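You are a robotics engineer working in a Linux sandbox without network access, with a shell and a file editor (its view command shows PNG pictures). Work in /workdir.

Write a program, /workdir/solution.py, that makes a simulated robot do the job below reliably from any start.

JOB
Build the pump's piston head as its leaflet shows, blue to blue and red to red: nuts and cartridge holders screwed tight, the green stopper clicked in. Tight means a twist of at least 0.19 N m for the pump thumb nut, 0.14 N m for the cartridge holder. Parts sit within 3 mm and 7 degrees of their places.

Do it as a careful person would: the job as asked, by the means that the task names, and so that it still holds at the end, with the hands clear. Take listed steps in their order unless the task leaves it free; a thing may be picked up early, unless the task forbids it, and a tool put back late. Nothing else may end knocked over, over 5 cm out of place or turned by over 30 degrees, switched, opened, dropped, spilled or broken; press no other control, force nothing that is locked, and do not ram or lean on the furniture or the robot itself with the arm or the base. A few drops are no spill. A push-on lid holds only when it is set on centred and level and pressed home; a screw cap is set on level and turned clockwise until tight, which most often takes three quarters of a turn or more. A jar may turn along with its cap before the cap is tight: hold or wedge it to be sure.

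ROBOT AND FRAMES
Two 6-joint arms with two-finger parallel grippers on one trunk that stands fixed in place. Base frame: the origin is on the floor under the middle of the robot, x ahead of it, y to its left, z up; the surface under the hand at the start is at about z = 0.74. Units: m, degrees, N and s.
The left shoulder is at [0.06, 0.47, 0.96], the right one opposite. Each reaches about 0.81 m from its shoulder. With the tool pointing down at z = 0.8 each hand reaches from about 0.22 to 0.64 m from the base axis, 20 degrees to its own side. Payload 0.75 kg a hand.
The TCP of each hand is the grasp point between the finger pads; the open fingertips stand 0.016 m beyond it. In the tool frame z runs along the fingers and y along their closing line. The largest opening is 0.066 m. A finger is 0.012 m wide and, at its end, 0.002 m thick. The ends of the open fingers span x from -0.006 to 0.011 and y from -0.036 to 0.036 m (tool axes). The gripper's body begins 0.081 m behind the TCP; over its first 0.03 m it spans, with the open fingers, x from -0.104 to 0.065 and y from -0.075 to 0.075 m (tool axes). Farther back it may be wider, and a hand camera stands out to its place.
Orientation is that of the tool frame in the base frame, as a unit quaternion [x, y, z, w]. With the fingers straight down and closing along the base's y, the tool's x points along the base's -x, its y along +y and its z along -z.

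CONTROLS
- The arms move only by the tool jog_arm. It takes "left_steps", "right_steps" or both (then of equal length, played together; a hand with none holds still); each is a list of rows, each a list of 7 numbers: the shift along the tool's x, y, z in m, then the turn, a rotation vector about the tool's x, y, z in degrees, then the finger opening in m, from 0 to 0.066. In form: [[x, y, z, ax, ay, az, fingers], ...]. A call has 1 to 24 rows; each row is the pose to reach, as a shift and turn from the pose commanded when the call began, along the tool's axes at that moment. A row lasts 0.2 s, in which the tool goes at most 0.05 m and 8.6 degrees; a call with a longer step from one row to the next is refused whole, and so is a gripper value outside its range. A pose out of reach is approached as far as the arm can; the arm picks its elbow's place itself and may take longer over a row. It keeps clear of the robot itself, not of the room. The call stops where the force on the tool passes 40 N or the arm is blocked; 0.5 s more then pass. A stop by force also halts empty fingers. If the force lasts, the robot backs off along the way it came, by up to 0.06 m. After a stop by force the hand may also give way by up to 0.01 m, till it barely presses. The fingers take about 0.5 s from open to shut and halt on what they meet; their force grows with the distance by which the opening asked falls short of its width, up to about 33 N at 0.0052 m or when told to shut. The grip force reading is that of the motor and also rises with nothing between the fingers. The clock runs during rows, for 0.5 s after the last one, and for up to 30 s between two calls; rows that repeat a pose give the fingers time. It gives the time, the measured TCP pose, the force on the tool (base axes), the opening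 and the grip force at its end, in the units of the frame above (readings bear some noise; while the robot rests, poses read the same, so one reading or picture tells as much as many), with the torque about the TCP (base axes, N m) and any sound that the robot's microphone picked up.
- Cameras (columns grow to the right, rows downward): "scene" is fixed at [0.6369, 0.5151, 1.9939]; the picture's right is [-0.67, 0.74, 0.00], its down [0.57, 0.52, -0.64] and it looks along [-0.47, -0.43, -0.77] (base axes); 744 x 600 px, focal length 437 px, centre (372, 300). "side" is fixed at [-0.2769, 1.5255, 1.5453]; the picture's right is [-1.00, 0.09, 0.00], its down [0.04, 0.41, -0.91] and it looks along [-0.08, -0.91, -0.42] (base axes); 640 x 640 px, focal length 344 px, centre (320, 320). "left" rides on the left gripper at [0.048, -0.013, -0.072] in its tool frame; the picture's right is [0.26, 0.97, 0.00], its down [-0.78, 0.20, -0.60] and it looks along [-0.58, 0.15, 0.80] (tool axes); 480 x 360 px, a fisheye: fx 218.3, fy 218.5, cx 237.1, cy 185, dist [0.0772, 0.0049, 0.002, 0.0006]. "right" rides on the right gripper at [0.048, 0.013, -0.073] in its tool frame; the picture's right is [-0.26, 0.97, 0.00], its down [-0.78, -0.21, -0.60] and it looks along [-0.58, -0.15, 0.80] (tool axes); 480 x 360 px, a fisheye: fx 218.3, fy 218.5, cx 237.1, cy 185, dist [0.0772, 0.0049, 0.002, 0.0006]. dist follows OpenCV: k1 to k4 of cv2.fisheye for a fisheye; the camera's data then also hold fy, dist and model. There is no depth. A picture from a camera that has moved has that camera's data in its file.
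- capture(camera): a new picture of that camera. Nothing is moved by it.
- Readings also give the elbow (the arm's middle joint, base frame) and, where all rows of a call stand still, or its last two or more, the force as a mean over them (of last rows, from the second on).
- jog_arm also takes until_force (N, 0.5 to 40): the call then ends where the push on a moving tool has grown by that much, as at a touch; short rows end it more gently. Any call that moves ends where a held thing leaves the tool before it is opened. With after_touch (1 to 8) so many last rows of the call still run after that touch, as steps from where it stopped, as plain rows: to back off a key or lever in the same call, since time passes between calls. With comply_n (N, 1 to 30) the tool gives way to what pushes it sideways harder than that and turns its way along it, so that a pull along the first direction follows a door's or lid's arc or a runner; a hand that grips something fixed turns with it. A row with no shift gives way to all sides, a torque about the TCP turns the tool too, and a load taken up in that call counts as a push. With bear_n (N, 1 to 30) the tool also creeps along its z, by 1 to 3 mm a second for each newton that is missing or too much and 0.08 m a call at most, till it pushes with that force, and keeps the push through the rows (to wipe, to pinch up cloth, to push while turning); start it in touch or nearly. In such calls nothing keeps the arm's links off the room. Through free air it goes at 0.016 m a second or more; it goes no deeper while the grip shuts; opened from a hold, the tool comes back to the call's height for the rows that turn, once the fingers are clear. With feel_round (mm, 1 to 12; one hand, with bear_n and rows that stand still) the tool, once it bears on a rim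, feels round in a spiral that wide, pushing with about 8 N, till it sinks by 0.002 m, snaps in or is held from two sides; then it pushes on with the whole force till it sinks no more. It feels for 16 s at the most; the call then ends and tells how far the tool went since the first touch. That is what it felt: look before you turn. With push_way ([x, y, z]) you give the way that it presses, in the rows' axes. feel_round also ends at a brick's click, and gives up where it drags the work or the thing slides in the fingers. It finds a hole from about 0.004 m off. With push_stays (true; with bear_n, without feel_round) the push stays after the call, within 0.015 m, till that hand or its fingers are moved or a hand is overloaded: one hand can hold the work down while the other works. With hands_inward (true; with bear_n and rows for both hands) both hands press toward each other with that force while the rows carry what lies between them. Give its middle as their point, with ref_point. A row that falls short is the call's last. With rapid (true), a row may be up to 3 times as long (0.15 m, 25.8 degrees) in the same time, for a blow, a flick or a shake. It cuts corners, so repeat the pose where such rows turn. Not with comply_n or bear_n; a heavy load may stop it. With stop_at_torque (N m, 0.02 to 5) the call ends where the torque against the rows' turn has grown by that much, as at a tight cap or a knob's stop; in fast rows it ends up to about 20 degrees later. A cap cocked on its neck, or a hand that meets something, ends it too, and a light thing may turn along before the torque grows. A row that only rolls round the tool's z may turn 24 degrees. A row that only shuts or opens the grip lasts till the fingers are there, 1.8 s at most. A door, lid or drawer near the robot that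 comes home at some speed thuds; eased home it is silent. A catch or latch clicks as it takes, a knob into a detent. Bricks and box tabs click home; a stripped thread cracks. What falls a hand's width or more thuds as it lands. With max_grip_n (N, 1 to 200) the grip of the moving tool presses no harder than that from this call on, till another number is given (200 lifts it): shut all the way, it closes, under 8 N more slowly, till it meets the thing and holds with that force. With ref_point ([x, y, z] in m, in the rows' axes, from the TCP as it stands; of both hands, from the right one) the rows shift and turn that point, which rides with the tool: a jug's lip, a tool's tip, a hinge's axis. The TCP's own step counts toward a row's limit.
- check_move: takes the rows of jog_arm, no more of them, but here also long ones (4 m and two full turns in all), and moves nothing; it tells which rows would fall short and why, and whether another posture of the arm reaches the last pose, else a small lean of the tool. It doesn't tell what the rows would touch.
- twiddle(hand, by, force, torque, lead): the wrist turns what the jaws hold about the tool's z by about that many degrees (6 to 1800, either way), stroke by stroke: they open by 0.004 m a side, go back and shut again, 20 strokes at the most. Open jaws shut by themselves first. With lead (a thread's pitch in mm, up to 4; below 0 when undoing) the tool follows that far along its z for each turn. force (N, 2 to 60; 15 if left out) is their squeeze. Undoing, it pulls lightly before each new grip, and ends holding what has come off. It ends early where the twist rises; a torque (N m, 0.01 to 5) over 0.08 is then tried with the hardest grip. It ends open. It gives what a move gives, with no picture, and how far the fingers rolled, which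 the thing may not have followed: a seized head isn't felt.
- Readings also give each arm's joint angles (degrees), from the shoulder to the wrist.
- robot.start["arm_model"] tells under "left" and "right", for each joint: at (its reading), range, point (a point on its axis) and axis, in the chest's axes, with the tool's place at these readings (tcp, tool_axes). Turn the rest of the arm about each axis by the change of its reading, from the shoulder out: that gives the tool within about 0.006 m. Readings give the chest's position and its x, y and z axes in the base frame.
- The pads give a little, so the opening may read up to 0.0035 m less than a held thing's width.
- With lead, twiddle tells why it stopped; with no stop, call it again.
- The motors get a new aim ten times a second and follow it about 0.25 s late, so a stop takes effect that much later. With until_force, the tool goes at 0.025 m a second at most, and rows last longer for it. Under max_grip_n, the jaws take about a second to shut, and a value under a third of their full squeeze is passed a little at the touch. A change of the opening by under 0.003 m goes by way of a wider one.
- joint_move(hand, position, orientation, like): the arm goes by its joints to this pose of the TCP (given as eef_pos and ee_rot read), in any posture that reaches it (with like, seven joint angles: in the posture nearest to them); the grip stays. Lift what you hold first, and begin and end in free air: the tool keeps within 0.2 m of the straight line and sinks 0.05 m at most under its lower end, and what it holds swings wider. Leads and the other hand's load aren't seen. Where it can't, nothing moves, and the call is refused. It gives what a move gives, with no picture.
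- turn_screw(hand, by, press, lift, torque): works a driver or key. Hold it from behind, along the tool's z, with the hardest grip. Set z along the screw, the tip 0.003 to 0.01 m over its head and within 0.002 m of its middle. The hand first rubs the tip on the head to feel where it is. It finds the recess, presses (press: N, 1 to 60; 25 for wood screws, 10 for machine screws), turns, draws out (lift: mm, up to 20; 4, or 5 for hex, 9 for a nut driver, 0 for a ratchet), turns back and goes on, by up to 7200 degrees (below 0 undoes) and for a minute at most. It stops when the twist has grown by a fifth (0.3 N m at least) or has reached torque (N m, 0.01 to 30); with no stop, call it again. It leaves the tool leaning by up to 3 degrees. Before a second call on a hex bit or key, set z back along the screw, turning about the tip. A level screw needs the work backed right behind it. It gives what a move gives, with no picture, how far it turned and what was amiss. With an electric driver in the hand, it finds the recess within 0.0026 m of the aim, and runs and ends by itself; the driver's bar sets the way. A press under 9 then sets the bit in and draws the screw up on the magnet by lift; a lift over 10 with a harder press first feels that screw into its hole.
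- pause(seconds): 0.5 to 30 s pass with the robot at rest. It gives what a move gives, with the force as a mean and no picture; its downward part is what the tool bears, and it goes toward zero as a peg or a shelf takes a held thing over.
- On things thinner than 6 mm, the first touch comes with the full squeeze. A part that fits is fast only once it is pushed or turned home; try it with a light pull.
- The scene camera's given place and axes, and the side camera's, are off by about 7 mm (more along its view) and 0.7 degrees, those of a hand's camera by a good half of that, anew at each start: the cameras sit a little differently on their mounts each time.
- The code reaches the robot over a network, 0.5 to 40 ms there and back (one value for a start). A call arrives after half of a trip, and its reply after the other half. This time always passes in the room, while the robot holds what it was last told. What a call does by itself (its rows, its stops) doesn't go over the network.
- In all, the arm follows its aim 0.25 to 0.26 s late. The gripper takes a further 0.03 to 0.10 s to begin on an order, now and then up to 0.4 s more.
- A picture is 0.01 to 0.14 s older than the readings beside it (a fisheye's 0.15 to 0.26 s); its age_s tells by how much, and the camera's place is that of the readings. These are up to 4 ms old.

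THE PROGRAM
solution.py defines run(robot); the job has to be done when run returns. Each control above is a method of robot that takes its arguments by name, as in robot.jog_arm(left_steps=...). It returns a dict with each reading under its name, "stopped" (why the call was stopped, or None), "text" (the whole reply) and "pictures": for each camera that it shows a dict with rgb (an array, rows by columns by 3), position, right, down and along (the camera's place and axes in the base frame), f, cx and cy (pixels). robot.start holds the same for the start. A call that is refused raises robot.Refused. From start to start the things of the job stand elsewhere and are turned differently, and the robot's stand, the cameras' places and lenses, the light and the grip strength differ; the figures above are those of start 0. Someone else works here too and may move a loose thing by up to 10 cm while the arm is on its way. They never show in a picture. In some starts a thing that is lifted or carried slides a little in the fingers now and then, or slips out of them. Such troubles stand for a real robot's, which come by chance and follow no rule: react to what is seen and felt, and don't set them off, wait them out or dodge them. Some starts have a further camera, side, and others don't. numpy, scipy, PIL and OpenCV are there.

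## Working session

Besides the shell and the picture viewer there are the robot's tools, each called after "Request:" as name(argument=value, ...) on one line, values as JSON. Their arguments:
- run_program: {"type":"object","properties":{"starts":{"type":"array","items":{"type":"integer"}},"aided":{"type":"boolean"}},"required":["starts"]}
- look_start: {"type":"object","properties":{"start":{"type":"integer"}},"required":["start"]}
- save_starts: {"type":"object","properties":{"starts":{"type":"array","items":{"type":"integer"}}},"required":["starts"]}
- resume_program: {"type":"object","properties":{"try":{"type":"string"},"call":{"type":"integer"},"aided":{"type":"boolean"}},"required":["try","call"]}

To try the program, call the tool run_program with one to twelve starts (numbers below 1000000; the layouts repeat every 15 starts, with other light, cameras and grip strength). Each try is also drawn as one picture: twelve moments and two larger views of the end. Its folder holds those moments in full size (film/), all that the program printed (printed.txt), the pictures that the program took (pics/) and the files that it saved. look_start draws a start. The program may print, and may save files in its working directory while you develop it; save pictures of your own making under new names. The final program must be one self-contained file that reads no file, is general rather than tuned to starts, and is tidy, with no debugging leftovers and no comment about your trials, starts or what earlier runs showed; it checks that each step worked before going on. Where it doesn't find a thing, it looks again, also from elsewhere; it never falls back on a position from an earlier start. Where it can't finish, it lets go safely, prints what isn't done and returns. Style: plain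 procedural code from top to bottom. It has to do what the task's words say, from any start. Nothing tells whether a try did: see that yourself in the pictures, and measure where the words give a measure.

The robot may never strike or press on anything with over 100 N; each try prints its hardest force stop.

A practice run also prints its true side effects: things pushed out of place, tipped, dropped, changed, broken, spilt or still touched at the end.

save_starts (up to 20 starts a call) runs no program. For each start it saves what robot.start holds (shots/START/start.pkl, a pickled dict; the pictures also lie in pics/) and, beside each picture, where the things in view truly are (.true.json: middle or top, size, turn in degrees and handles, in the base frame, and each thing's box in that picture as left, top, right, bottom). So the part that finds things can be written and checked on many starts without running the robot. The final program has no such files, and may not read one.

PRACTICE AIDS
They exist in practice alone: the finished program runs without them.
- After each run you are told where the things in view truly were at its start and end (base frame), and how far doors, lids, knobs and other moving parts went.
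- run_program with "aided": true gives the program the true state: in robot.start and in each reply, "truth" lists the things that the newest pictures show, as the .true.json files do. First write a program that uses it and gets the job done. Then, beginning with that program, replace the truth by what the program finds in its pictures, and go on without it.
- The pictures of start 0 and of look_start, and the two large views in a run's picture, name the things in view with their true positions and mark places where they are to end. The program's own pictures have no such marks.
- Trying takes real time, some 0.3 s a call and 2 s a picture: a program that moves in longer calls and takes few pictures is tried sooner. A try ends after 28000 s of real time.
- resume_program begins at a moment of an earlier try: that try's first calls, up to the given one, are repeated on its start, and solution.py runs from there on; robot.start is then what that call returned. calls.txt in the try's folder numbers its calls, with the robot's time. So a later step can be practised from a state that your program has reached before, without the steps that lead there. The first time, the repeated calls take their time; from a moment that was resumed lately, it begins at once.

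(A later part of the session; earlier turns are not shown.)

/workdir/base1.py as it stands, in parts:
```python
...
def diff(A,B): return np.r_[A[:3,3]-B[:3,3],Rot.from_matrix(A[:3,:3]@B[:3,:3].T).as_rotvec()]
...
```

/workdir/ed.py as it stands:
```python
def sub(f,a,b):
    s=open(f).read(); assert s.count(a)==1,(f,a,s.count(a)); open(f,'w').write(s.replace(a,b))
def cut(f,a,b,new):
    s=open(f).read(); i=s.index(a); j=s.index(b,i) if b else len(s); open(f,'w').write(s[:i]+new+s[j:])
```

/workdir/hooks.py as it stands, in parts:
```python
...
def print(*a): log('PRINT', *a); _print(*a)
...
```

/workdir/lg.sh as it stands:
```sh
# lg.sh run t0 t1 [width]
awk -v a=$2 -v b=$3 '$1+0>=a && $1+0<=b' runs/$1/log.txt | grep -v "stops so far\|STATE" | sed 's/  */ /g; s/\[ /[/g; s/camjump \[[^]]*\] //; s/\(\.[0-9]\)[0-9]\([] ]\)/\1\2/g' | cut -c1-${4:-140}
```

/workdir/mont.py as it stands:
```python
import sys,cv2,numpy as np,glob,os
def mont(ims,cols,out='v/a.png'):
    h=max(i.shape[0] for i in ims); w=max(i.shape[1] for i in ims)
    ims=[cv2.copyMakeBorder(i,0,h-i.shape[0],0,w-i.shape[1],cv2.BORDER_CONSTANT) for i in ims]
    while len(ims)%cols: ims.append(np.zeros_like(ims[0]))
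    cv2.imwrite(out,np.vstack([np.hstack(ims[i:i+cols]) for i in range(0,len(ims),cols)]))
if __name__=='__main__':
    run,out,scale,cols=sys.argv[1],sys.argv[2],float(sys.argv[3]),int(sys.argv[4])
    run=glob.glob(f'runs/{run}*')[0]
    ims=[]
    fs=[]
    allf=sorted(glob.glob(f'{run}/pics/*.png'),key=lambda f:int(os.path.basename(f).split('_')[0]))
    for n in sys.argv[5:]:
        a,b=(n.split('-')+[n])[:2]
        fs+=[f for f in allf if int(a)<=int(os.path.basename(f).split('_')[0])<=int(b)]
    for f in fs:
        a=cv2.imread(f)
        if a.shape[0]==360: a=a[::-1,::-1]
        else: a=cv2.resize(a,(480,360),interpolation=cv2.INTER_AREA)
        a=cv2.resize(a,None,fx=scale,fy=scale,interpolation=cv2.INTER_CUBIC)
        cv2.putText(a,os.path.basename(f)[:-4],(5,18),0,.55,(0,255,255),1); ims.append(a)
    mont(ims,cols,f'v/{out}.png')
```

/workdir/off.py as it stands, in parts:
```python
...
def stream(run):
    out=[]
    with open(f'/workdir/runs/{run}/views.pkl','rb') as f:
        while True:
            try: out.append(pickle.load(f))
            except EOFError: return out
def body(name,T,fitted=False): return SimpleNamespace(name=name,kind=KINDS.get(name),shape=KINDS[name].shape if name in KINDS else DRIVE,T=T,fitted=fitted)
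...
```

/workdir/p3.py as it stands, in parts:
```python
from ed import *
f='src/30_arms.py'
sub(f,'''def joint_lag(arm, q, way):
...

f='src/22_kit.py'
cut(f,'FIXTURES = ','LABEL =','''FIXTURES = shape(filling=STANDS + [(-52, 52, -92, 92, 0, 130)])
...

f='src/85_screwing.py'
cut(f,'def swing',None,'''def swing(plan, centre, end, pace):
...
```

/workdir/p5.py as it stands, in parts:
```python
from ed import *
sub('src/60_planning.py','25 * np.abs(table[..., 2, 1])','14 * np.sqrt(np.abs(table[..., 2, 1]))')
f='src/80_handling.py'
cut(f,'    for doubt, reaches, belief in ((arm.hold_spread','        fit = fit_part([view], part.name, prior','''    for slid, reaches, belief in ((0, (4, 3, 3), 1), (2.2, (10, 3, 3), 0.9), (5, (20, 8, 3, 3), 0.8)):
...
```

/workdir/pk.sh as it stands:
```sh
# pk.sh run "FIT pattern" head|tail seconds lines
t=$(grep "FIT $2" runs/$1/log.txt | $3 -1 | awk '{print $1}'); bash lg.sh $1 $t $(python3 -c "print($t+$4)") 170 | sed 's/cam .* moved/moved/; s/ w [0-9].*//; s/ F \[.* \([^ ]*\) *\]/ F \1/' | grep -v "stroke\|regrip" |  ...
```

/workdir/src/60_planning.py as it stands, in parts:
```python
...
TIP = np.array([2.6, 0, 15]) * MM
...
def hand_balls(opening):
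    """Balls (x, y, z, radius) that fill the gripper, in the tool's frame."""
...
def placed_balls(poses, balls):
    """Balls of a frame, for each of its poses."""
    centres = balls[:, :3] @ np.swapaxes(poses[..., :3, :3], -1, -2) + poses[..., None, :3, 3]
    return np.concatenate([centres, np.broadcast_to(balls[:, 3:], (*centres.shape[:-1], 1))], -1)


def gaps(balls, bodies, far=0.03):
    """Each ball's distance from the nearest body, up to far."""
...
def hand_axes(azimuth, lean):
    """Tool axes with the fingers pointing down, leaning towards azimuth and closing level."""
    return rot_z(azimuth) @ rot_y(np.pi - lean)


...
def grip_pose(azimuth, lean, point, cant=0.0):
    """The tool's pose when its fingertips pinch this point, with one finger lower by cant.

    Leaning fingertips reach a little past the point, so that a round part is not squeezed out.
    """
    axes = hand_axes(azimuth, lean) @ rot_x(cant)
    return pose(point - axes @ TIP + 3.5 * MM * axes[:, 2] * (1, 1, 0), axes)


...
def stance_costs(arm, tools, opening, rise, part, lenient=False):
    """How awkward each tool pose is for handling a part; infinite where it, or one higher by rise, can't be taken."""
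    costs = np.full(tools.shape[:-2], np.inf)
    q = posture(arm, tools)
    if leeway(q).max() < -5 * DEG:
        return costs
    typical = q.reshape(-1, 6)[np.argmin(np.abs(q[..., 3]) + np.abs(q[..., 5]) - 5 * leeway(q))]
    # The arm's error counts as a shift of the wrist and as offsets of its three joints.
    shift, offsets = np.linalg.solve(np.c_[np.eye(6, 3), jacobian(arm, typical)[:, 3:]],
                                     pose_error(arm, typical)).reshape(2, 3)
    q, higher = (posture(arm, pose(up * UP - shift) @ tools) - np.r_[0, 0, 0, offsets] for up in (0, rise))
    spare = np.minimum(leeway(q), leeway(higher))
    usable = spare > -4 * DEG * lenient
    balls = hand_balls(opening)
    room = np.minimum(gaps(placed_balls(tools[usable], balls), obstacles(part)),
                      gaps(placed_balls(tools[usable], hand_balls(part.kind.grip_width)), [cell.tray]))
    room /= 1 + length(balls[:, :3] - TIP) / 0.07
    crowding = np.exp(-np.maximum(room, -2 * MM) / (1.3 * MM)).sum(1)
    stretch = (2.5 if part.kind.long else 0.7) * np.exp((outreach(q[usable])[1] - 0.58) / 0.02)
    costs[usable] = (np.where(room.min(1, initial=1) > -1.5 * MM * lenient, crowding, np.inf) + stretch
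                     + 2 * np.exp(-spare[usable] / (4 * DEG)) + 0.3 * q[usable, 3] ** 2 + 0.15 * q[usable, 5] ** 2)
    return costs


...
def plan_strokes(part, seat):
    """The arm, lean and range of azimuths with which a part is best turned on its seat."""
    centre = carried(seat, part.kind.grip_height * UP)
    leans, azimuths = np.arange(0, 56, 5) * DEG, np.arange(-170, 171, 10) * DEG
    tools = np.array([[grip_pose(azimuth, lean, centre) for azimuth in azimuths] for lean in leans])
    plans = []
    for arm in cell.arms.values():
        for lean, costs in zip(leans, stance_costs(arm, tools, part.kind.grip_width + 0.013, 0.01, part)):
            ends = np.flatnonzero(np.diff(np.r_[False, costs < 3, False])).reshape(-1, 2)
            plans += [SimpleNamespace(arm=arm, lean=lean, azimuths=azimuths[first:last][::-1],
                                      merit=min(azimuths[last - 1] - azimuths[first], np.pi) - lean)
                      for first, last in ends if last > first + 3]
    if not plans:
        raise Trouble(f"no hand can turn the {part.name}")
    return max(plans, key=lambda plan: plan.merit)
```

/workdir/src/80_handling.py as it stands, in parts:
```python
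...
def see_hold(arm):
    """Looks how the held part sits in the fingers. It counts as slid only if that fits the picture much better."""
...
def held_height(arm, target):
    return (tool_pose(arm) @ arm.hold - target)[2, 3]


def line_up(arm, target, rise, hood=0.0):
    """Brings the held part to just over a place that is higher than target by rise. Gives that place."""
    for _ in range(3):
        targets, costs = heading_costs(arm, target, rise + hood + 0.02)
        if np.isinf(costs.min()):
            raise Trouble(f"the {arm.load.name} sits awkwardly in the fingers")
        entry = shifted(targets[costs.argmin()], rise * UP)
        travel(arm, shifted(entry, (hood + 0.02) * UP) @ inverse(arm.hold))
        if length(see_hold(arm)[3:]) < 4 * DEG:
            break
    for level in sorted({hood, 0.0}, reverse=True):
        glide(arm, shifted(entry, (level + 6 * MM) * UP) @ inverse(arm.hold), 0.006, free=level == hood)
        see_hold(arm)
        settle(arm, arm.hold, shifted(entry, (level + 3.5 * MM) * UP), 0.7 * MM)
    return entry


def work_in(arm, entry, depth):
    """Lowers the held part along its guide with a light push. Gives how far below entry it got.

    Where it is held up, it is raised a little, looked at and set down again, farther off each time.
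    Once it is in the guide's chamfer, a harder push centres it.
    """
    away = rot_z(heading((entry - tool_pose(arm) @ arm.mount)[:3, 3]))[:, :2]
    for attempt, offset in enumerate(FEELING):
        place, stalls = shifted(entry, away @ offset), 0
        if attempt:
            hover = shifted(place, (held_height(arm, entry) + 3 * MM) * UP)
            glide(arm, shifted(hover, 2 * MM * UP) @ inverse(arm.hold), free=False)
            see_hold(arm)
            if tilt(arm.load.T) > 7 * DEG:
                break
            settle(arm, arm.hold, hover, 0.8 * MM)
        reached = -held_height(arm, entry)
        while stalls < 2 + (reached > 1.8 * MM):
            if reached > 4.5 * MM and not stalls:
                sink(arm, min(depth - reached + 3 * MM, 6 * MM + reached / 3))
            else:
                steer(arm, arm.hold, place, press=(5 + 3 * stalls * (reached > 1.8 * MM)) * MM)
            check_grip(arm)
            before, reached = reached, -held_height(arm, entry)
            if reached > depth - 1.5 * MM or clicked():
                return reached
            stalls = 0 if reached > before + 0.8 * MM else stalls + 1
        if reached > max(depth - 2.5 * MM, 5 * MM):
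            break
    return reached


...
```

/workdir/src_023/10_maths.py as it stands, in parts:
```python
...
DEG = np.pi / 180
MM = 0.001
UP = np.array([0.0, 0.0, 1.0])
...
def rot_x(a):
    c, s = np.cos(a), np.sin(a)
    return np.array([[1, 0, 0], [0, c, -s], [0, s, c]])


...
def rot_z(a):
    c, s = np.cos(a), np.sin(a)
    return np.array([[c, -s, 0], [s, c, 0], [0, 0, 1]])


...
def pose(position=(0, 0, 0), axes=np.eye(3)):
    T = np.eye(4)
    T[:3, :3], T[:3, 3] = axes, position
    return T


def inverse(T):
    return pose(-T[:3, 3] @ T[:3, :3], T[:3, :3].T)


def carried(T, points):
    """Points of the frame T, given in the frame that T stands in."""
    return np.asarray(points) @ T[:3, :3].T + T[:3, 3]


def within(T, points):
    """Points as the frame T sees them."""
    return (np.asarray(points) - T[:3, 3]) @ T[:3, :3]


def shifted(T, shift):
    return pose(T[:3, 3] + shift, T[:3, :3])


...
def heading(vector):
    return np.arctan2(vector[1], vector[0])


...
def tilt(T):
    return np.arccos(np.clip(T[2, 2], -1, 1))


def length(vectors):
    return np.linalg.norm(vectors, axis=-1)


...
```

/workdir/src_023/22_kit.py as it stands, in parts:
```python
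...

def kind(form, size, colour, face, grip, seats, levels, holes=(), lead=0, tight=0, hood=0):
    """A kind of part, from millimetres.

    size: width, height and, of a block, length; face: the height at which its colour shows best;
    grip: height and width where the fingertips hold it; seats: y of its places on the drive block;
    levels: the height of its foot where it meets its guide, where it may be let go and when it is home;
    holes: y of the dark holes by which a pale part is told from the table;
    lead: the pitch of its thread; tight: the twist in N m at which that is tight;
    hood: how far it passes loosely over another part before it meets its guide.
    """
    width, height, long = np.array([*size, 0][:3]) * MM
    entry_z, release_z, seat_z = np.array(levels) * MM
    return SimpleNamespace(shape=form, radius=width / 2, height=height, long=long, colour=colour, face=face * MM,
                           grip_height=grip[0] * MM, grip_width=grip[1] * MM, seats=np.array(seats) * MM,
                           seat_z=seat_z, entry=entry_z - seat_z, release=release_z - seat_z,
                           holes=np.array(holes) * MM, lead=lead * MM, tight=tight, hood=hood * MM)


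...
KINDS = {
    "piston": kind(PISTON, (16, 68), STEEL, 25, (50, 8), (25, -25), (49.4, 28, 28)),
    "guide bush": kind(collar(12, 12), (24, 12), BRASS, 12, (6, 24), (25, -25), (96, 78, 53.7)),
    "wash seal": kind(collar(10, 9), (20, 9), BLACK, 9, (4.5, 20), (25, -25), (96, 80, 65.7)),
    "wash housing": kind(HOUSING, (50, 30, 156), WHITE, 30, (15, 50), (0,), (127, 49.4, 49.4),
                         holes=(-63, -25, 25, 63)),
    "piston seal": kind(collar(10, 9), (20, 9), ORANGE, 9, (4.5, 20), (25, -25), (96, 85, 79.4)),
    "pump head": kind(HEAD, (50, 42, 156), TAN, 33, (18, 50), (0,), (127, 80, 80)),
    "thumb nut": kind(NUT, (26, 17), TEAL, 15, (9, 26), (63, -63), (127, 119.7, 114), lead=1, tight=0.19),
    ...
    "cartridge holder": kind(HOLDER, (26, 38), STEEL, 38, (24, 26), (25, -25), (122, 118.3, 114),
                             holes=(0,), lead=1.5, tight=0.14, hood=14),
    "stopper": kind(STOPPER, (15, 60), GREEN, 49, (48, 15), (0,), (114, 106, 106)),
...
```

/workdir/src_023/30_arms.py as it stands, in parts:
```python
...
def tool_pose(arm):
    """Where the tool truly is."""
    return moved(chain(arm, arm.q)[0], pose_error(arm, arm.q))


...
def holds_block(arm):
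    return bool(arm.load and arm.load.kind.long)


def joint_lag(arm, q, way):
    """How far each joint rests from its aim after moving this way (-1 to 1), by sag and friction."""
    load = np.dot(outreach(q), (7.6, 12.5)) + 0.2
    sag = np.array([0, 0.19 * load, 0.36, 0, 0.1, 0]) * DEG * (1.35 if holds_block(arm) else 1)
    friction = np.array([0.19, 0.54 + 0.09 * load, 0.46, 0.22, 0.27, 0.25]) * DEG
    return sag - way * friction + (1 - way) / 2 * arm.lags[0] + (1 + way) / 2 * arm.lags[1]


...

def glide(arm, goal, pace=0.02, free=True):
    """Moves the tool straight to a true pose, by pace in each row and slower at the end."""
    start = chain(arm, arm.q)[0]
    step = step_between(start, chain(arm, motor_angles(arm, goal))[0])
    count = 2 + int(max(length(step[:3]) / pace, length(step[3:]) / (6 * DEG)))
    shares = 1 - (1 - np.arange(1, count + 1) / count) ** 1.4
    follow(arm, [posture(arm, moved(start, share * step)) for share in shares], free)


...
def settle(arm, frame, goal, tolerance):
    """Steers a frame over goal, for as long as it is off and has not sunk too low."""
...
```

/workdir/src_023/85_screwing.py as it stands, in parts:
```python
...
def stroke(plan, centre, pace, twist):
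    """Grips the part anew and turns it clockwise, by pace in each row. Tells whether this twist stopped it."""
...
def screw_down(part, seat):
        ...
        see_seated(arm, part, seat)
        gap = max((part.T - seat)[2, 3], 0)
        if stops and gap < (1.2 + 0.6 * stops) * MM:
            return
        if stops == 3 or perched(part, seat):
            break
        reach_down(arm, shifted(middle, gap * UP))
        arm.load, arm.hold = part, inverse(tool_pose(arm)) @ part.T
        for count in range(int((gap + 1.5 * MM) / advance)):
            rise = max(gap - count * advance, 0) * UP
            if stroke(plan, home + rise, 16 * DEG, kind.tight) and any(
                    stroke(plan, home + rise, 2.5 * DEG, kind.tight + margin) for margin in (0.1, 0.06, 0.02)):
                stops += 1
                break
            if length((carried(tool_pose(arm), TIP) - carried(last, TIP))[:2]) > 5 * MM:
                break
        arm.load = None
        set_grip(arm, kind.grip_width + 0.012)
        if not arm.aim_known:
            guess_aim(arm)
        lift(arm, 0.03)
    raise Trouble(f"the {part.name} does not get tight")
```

View /workdir/v/a.png

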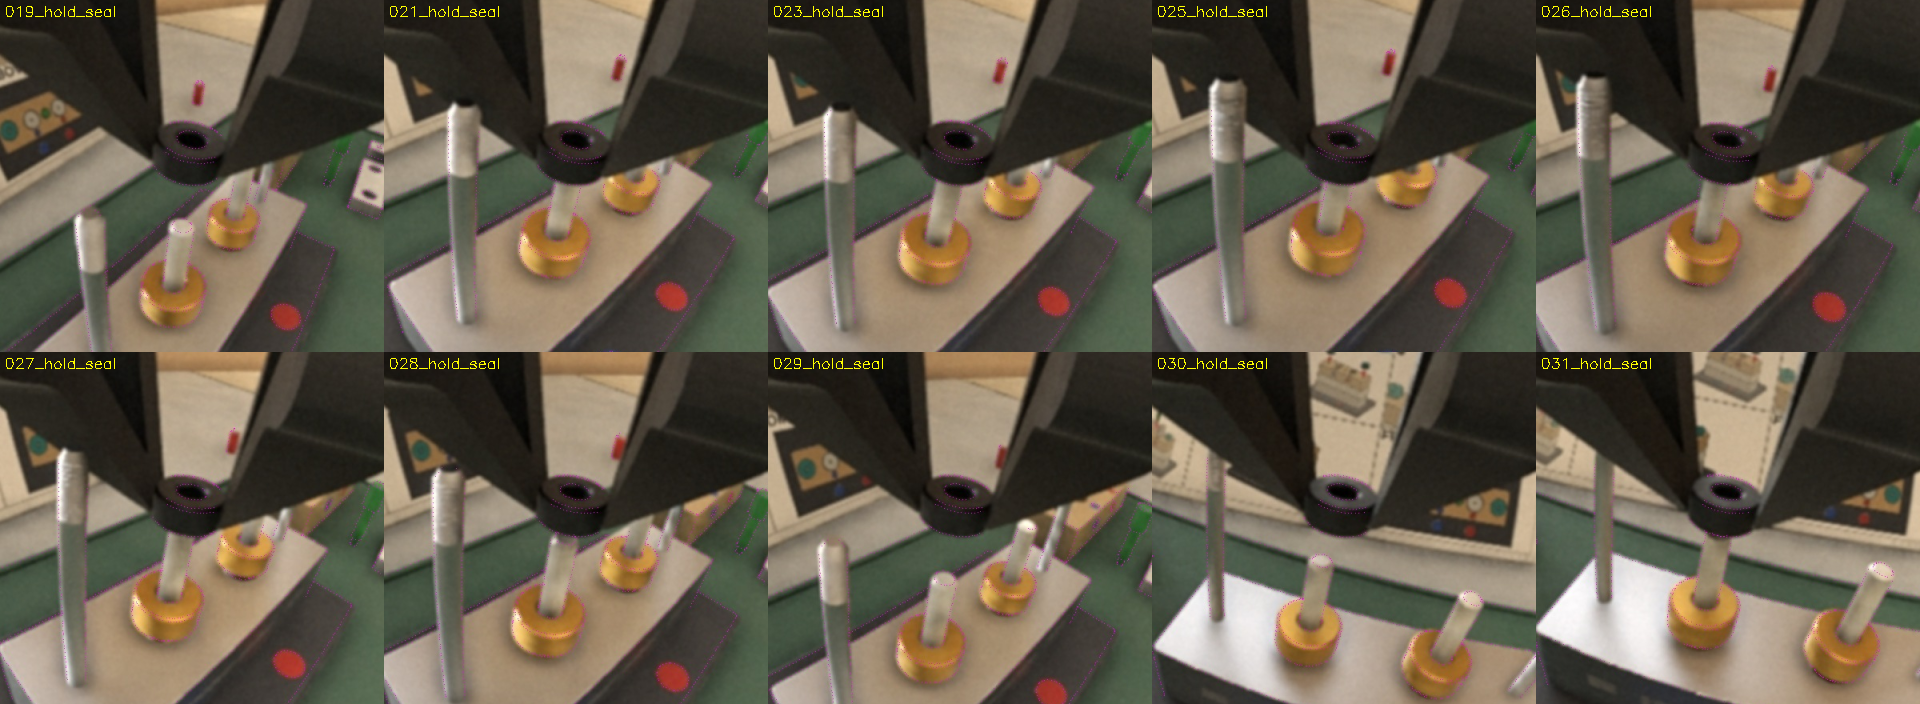

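```bash
cd /workdir; cat > f7.py <<'E'
exec(open('off.py').read())
run=sys.argv[1]
for d in stream(run):
    if d['nv'] in map(int,sys.argv[2:]):
        tool=d['C']@inverse(d['mount']); b=hand_balls(d['opening']); g=gaps(placed_balls(tool,b),[body(*p) for p in d['parts']])
        tips=[within(tool,carried(d['tray'],np.array([0,y,.127]))) for y in (-.063,.063)]
        print(d['nv'],d['name'],'z %.1f'%(within(d['tray'],d['T'][:3,3])[2]/MM),'gap %.1f'%(g.min()/MM),(b[g.argmin()]/MM).round(),'stud',(min(tips,key=lambda t:abs(t[1])+abs(t[0]))/MM).round(1),'lean %.0f'%(tilt(tool)/DEG),'az %.0f'%(heading(tool[:3,2])/DEG))
E
python3 f7.py 023_start85 21 22 23 24 25 26 27 28 31; python3 f7.py 023_start89 66 67 68 69; bash pk.sh 023_start85 "piston seal" head 60 200 | grep -v "glide\|steer" | head -24
```

```text
21 wash seal z 97.3 gap 1.0 [  8.  20. -19.   8.] stud [ 18.2  15.6 -22.3] lean 152 az -70
22 wash seal z 95.2 gap 1.0 [  8.  22. -28.   9.] stud [ 19.1  15.9 -25.4] lean 152 az -71
23 wash seal z 97.5 gap 2.6 [  8.  22. -28.   9.] stud [ 20.1  16.  -23.2] lean 152 az -71
24 wash seal z 97.3 gap 4.3 [  8.  22. -28.   9.] stud [ 21.8  15.4 -23.2] lean 153 az -70
25 wash seal z 89.9 gap 0.9 [  8.  22. -28.   9.] stud [ 18.4  14.  -29.9] lean 153 az -69
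26 wash seal z 92.1 gap -1.0 [  8.  22. -28.   9.] stud [ 18.4  17.5 -29.5] lean 150 az -67
27 wash seal z 98.7 gap -0.7 [  8.  19. -19.   8.] stud [ 17.1  17.5 -22. ] lean 148 az -66
28 wash seal z 101.1 gap 4.0 [  8.  19. -19.   8.] stud [ 21.7  17.  -22.4] lean 148 az -66
31 wash seal z 100.0 gap 8.0 [ 7. 10. 15.  1.] stud [-9.  36.7 -6. ] lean 148 az -6
66 outlet cartridge z 123.3 gap 16.8 [ 7.  7. 15.  1.] stud [ 37.5 -19.3   3.5] lean 137 az 59
67 outlet cartridge z 108.2 gap 1.6 [ 7.  7. 15.  1.] stud [ 28.1 -19.7  -8.8] lean 136 az 58
68 outlet cartridge z 110.5 gap 4.0 [ 7.  7. 15.  1.] stud [ 28.7 -18.8  -7.3] lean 135 az 61
69 outlet cartridge z 107.9 gap 1.4 [ 7.  7. 15.  1.] stud [ 27.9 -18.8  -9.2] lean 136 az 60
 401.2 SEATED wash housing v43 cam 0.68/220 fits 0.94/0.7 0.48/0.4 [0.1 0.1 0.0 -0.0 0.2 -0.4]
 401.2 FIT piston seal 0.03
 401.2 TAKE piston seal left cost 4.8 direct True from [76.9 396.5 -5.8 0.0 0.0] lean 30 cant 0 q [-11. 45. 87. 28. 22. 
 407.7 see v44 moved [0.2 2.4 -0.9 0. -0.0 0.0]
 411.7 gripped 20 N [-0.1 2.2 -0.5 -0.3 0.2 0.1] F 7.2
 417.6 hold v45 moved [0.2 -1.2 0.2 -0.1 0.1 -0.0] at [-1.1 22.0 112.6 0.4 -0.0]
 419.1 hold v46 moved [0.1 -0.1 -0.1 0.1 -0.1 0.0] at [0.4 24.2 101.3 -0.1 -0.0]
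 421.2 press [0.1 25.6 91.5 0.2 -0.7] F 2.9
 423.2 sink 8 [2.0 23.3 87.8 -0.6 -0.0] F 11.3
 424.4 sink 6 [2.2 23.1 87.8 -0.7 0.1] F 12.7
 425.3 press [1.9 23.2 87.7 -0.8 -0.0] F 5.3
 427.4 hold v47 moved [0.1 0.0 -0.1 0.5 -0.2 0.1] at [-0.7 25.7 92.0 0.1 -0.7]
 429.5 press [0.5 24.7 91.3 -0.3 -0.1] F 4.4
 432.6 hold v48 moved [0.0 -0.0 0.0 0.0 -0.3 0.1] at [-1.2 27.0 94.4 -0.0 -0.3 ]
 435.6 press [0.0 25.3 92.6 -0.7 0.1] F 4.8
 438.6 hold v49 moved [0.0 -0.0 -0.0 -0.1 -0.0 -0.0] at [0.4 24.9 96.0 -0.3 0.0]
 440.6 press [0.2 23.9 90.8 -0.2 0.2] F 2.9
 441.8 sink 8 [1.4 22.8 88.8 -0.7 0.7] F 8.8
 442.9 sink 7 [1.8 22.3 88.3 -1.1 1.2] F 14.2
 443.9 press [1.8 22.2 88.4 -1.1 1.2] F 12.5
 446.0 hold v50 moved [-0.0 0.0 -0.0 0.3 0.1 0.0] at [0.2 25.6 91.0 0.0 -0.3]
 447.3 sink 8 [1.9 25.4 86.4 -0.3 -0.0] F 5.5
 447.3 WORKED piston seal calls 30 reached 9.5 of 11.0 q [-34. 56. 44. -26. 58. 39.]
 450.5 SEATED piston seal v51 cam 0.73/465 fits 0.73/0.7 0.74/0.7 0.37/0.2 0.35/0.2 0.22/0.0 [-0.3 -0.3 -0.3 0.4 -0.6 -0
```

```bash
cd /workdir; sed -i 's/out=\[\]$/out=[]; cell.tried=[]/' t5.py; python3 - <<'E'
from ed import *
sub('src/60_planning.py','''    Leaning fingertips reach a little past the point, so that a round part is not squeezed out.
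    """
    axes = hand_axes(azimuth, lean) @ rot_x(cant)
    return pose(point - axes @ TIP + 3.5 * MM * axes[:, 2] * (1, 1, 0), axes)
''','''    Leaning fingertips pinch nearer their lower corner, so that a round part is not squeezed out ahead of them.
    """
    axes = hand_axes(azimuth, lean) @ rot_x(cant)
    return pose(point - axes @ TIP + rot_z(azimuth) @ (3.5 * np.sin(lean), 0, 2 * abs(np.sin(lean))) * MM, axes)
''')
sub('src/60_planning.py','''np.exp(-np.maximum(room, -2 * MM) / (1.3 * MM)).sum(1)''','''np.exp(-np.maximum(room, -2 * MM) / (1.3 * MM)) @ np.minimum(0.4 + balls[:, 3] / (2 * MM), 5)''')
sub('src/22_kit.py','tight=0, hood=0):','tight=0, hood=0, heft=0):')
sub('src/22_kit.py','''before it meets its guide.
''','''before it meets its guide;
    heft: the share that its weight adds to an arm's sag.
''')
sub('src/22_kit.py','hood=hood * MM)','hood=hood * MM, heft=heft)')
sub('src/22_kit.py','hood=14)','hood=14, heft=0.13)')
sub('src/22_kit.py','(49.4, 28, 28)),','(49.4, 28, 28), heft=0.05),')
sub('src/22_kit.py','(96, 78, 53.7)),','(96, 78, 53.7), heft=0.04),')
sub('src/22_kit.py','holes=(-63, -25, 25, 63)),','holes=(-63, -25, 25, 63), heft=0.3),')
sub('src/22_kit.py','(127, 80, 80)),','(127, 80, 80), heft=0.37),')
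sub('src/30_arms.py','(1.35 if holds_block(arm) else 1)','(1 + arm.load.kind.heft if arm.load else 1)')
sub('src/80_handling.py','''def line_up(''','''def hover(arm, place):
    """Brings the held part to just over a place, looks at it and centres it. If the arm sags, it is aimed higher."""
    height = 6 * MM
    for _ in range(3):
        glide(arm, shifted(place, height * UP) @ inverse(arm.hold), 0.006)
        if held_height(arm, place) > 2.5 * MM:
            break
        height += min(5 * MM - held_height(arm, place), 4 * MM)
    see_hold(arm)
    settle(arm, arm.hold, shifted(place, 3.3 * MM * UP), 0.7 * MM)


def line_up(''')
cut('src/80_handling.py','        glide(arm, shifted(entry, (level + 6','    return entry','''        hover(arm, shifted(entry, level * UP))
''')
cut('src/80_handling.py','            hover = shifted(place','        reached = -held_height(arm, entry)','''            hover(arm, shifted(place, -reached * UP))
            if tilt(arm.load.T) > 7 * DEG:
                break
''')
sub('src/80_handling.py','if reached > max(depth - 2.5 * MM, 5 * MM):','if reached > max(depth - (5 if attempt else 2.5) * MM, 5 * MM):')
sub('src/80_handling.py','''[:, :2]
    for attempt''','''[:, :2]
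    reached = 0.0
    for attempt''')
sub('src/30_arms.py','def glide(arm, goal, pace=0.02, free=True):','def glide(arm, goal, pace):')
sub('src/30_arms.py','for share in shares], free)','for share in shares])')
cut('src/85_screwing.py','        for count in range(int((gap','        arm.load = None','''        bias = 0.0
        for count in range(int((gap + 1.5 * MM) / advance)):
            rise = max(gap - count * advance, 0)
            centre = home + (rise - bias) * UP
            if stroke(plan, centre, 16 * DEG, kind.tight) and any(
                    stroke(plan, centre, 2.5 * DEG, kind.tight + margin) for margin in (0.1, 0.06, 0.02)):
                stops += 1
                break
            miss = carried(tool_pose(arm), TIP) - carried(last, TIP) - rise * UP
            if length(miss[:2]) > 5 * MM:
                break
            bias = np.clip(bias + 0.4 * miss[2], -4 * MM, 4 * MM)
''')
E
grep -n "glide(" src/*; python3 t5.py 0 2 3 4 6 7 9 > /tmp/a.txt & python3 t5.py 1 5 8 10 11 12 13 14; wait; cat /tmp/a.txt
```

```text
src/30_arms.py:188:def glide(arm, goal, pace):
src/80_handling.py:55:    glide(arm, shifted(goal, 1.5 * MM * UP), 0.012)
src/80_handling.py:93:        glide(arm, shifted(place, height * UP) @ inverse(arm.hold), 0.006)
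1 6s hous:L35/5@0,519 head:R40/3@0,493 [L30 30..-110][R30 110..-30][L45 20..-110][R30 100..-10]
5 5s hous:L55/9@0,535 head:R55/7@0,535 [L45 20..-100][R45 100..-20][L50 10..-90][R45 90..0]
8 5s hous:L35/5@0,531 head:R40/3@0,493 [L30 30..-110][R30 110..-30][L45 20..-110][R30 100..-10]
10 4s hous:L55/9@0,535 head:R55/7@0,535 [L45 20..-100][R45 100..-20][L50 10..-90][R45 90..0]
11 10s hous:L15/2@0,489 head:R35/12@0,577 L15/2@0,505 [L0 130..-170][L35 20..-110][L0 120..-170][L25 30..-110]
12 5s hous:L35/5@0,520 head:R40/3@0,493 [L30 30..-110][R30 110..-30][L45 20..-110][R30 100..-10]
13 8s hous:L30/16@0,564 R40/7@0,545 head:R45/4@0,532 [L45 0..-90][R25 100..-30][R50 90..-10][R30 90..-10]
14 8s seal:L25/9 hous:L50/6@0,531 head:R25/12@0,532 L45/4@0,505 [L25 30..-100][R45 90..0][L40 20..-100][L30 -20..-70]
0 6s hous:L35/5@0,496 head:R40/3@0,493 [L30 30..-110][R30 110..-30][L45 20..-110][R30 100..-10]
2 9s hous:L30/3@0,520 head:R25/13@0,517 L30/7@0,584 [L15 50..-110][L40 10..-90][L25 30..-100][L30 10..-90]
3 10s hous:L5/13@0,452 L50/6@0,455 head:R30/12@0,551 L45/4@0,465 [L25 30..-100][R45 90..0][L40 20..-100][L30 -20..-70]
4 5s hous:L35/5@0,550 head:R40/3@0,493 [L30 30..-110][R30 110..-30][L45 20..-110][R30 100..-10]
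6 12s hous:L51/34@8,568 R50/11@0,550 head:R21/20@-18,565 [R50 80..0][R30 90..-30][R45 80..-10][R35 80..-10]
7 7s hous:L35/5@0,510 head:R35/8@0,563 [L30 30..-110]nut:R15/9 [R30 110..-30][L45 20..-110][R30 100..-10]
9 6s hous:L50/7@0,474 head:R30/2@0,489 [L35 10..-100][R0 170..-120][R45 110..-20][R25 110..-30]
```

```bash
cd /workdir; python3 - <<'E'
from ed import *
cut('src/60_planning.py','        for lean, costs in zip(leans','    if not plans:','''        table = stance_costs(arm, tools, part.kind.grip_width + 0.013, 0.01, part)
        for (lean, costs), limit in itertools.product(zip(leans, table), (3, 5, 12)):
            ends = np.flatnonzero(np.diff(np.r_[False, costs < limit, False])).reshape(-1, 2)
            plans += [SimpleNamespace(arm=arm, lean=lean, azimuths=azimuths[first:last][::-1],
                                      merit=min(azimuths[last - 1] - azimuths[first], np.pi) - lean - limit / 5)
                      for first, last in ends if last > first + 3]
''')
E
python3 t5.py 3 6;  python3 build.py dev.py hooks.py; python3 -c "import solution"
```

```text
3 10s hous:L5/13@0,452 L50/6@0,455 head:R30/12@0,551 L45/4@0,465 [L25 30..-100][R45 90..0][L40 20..-100][L30 -20..-70]
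6 12s hous:L51/34@8,568 R50/11@0,550 head:R21/20@-18,565 [R50 80..0][R30 90..-30][R45 80..-10][R35 80..-10]
1911 lines
```

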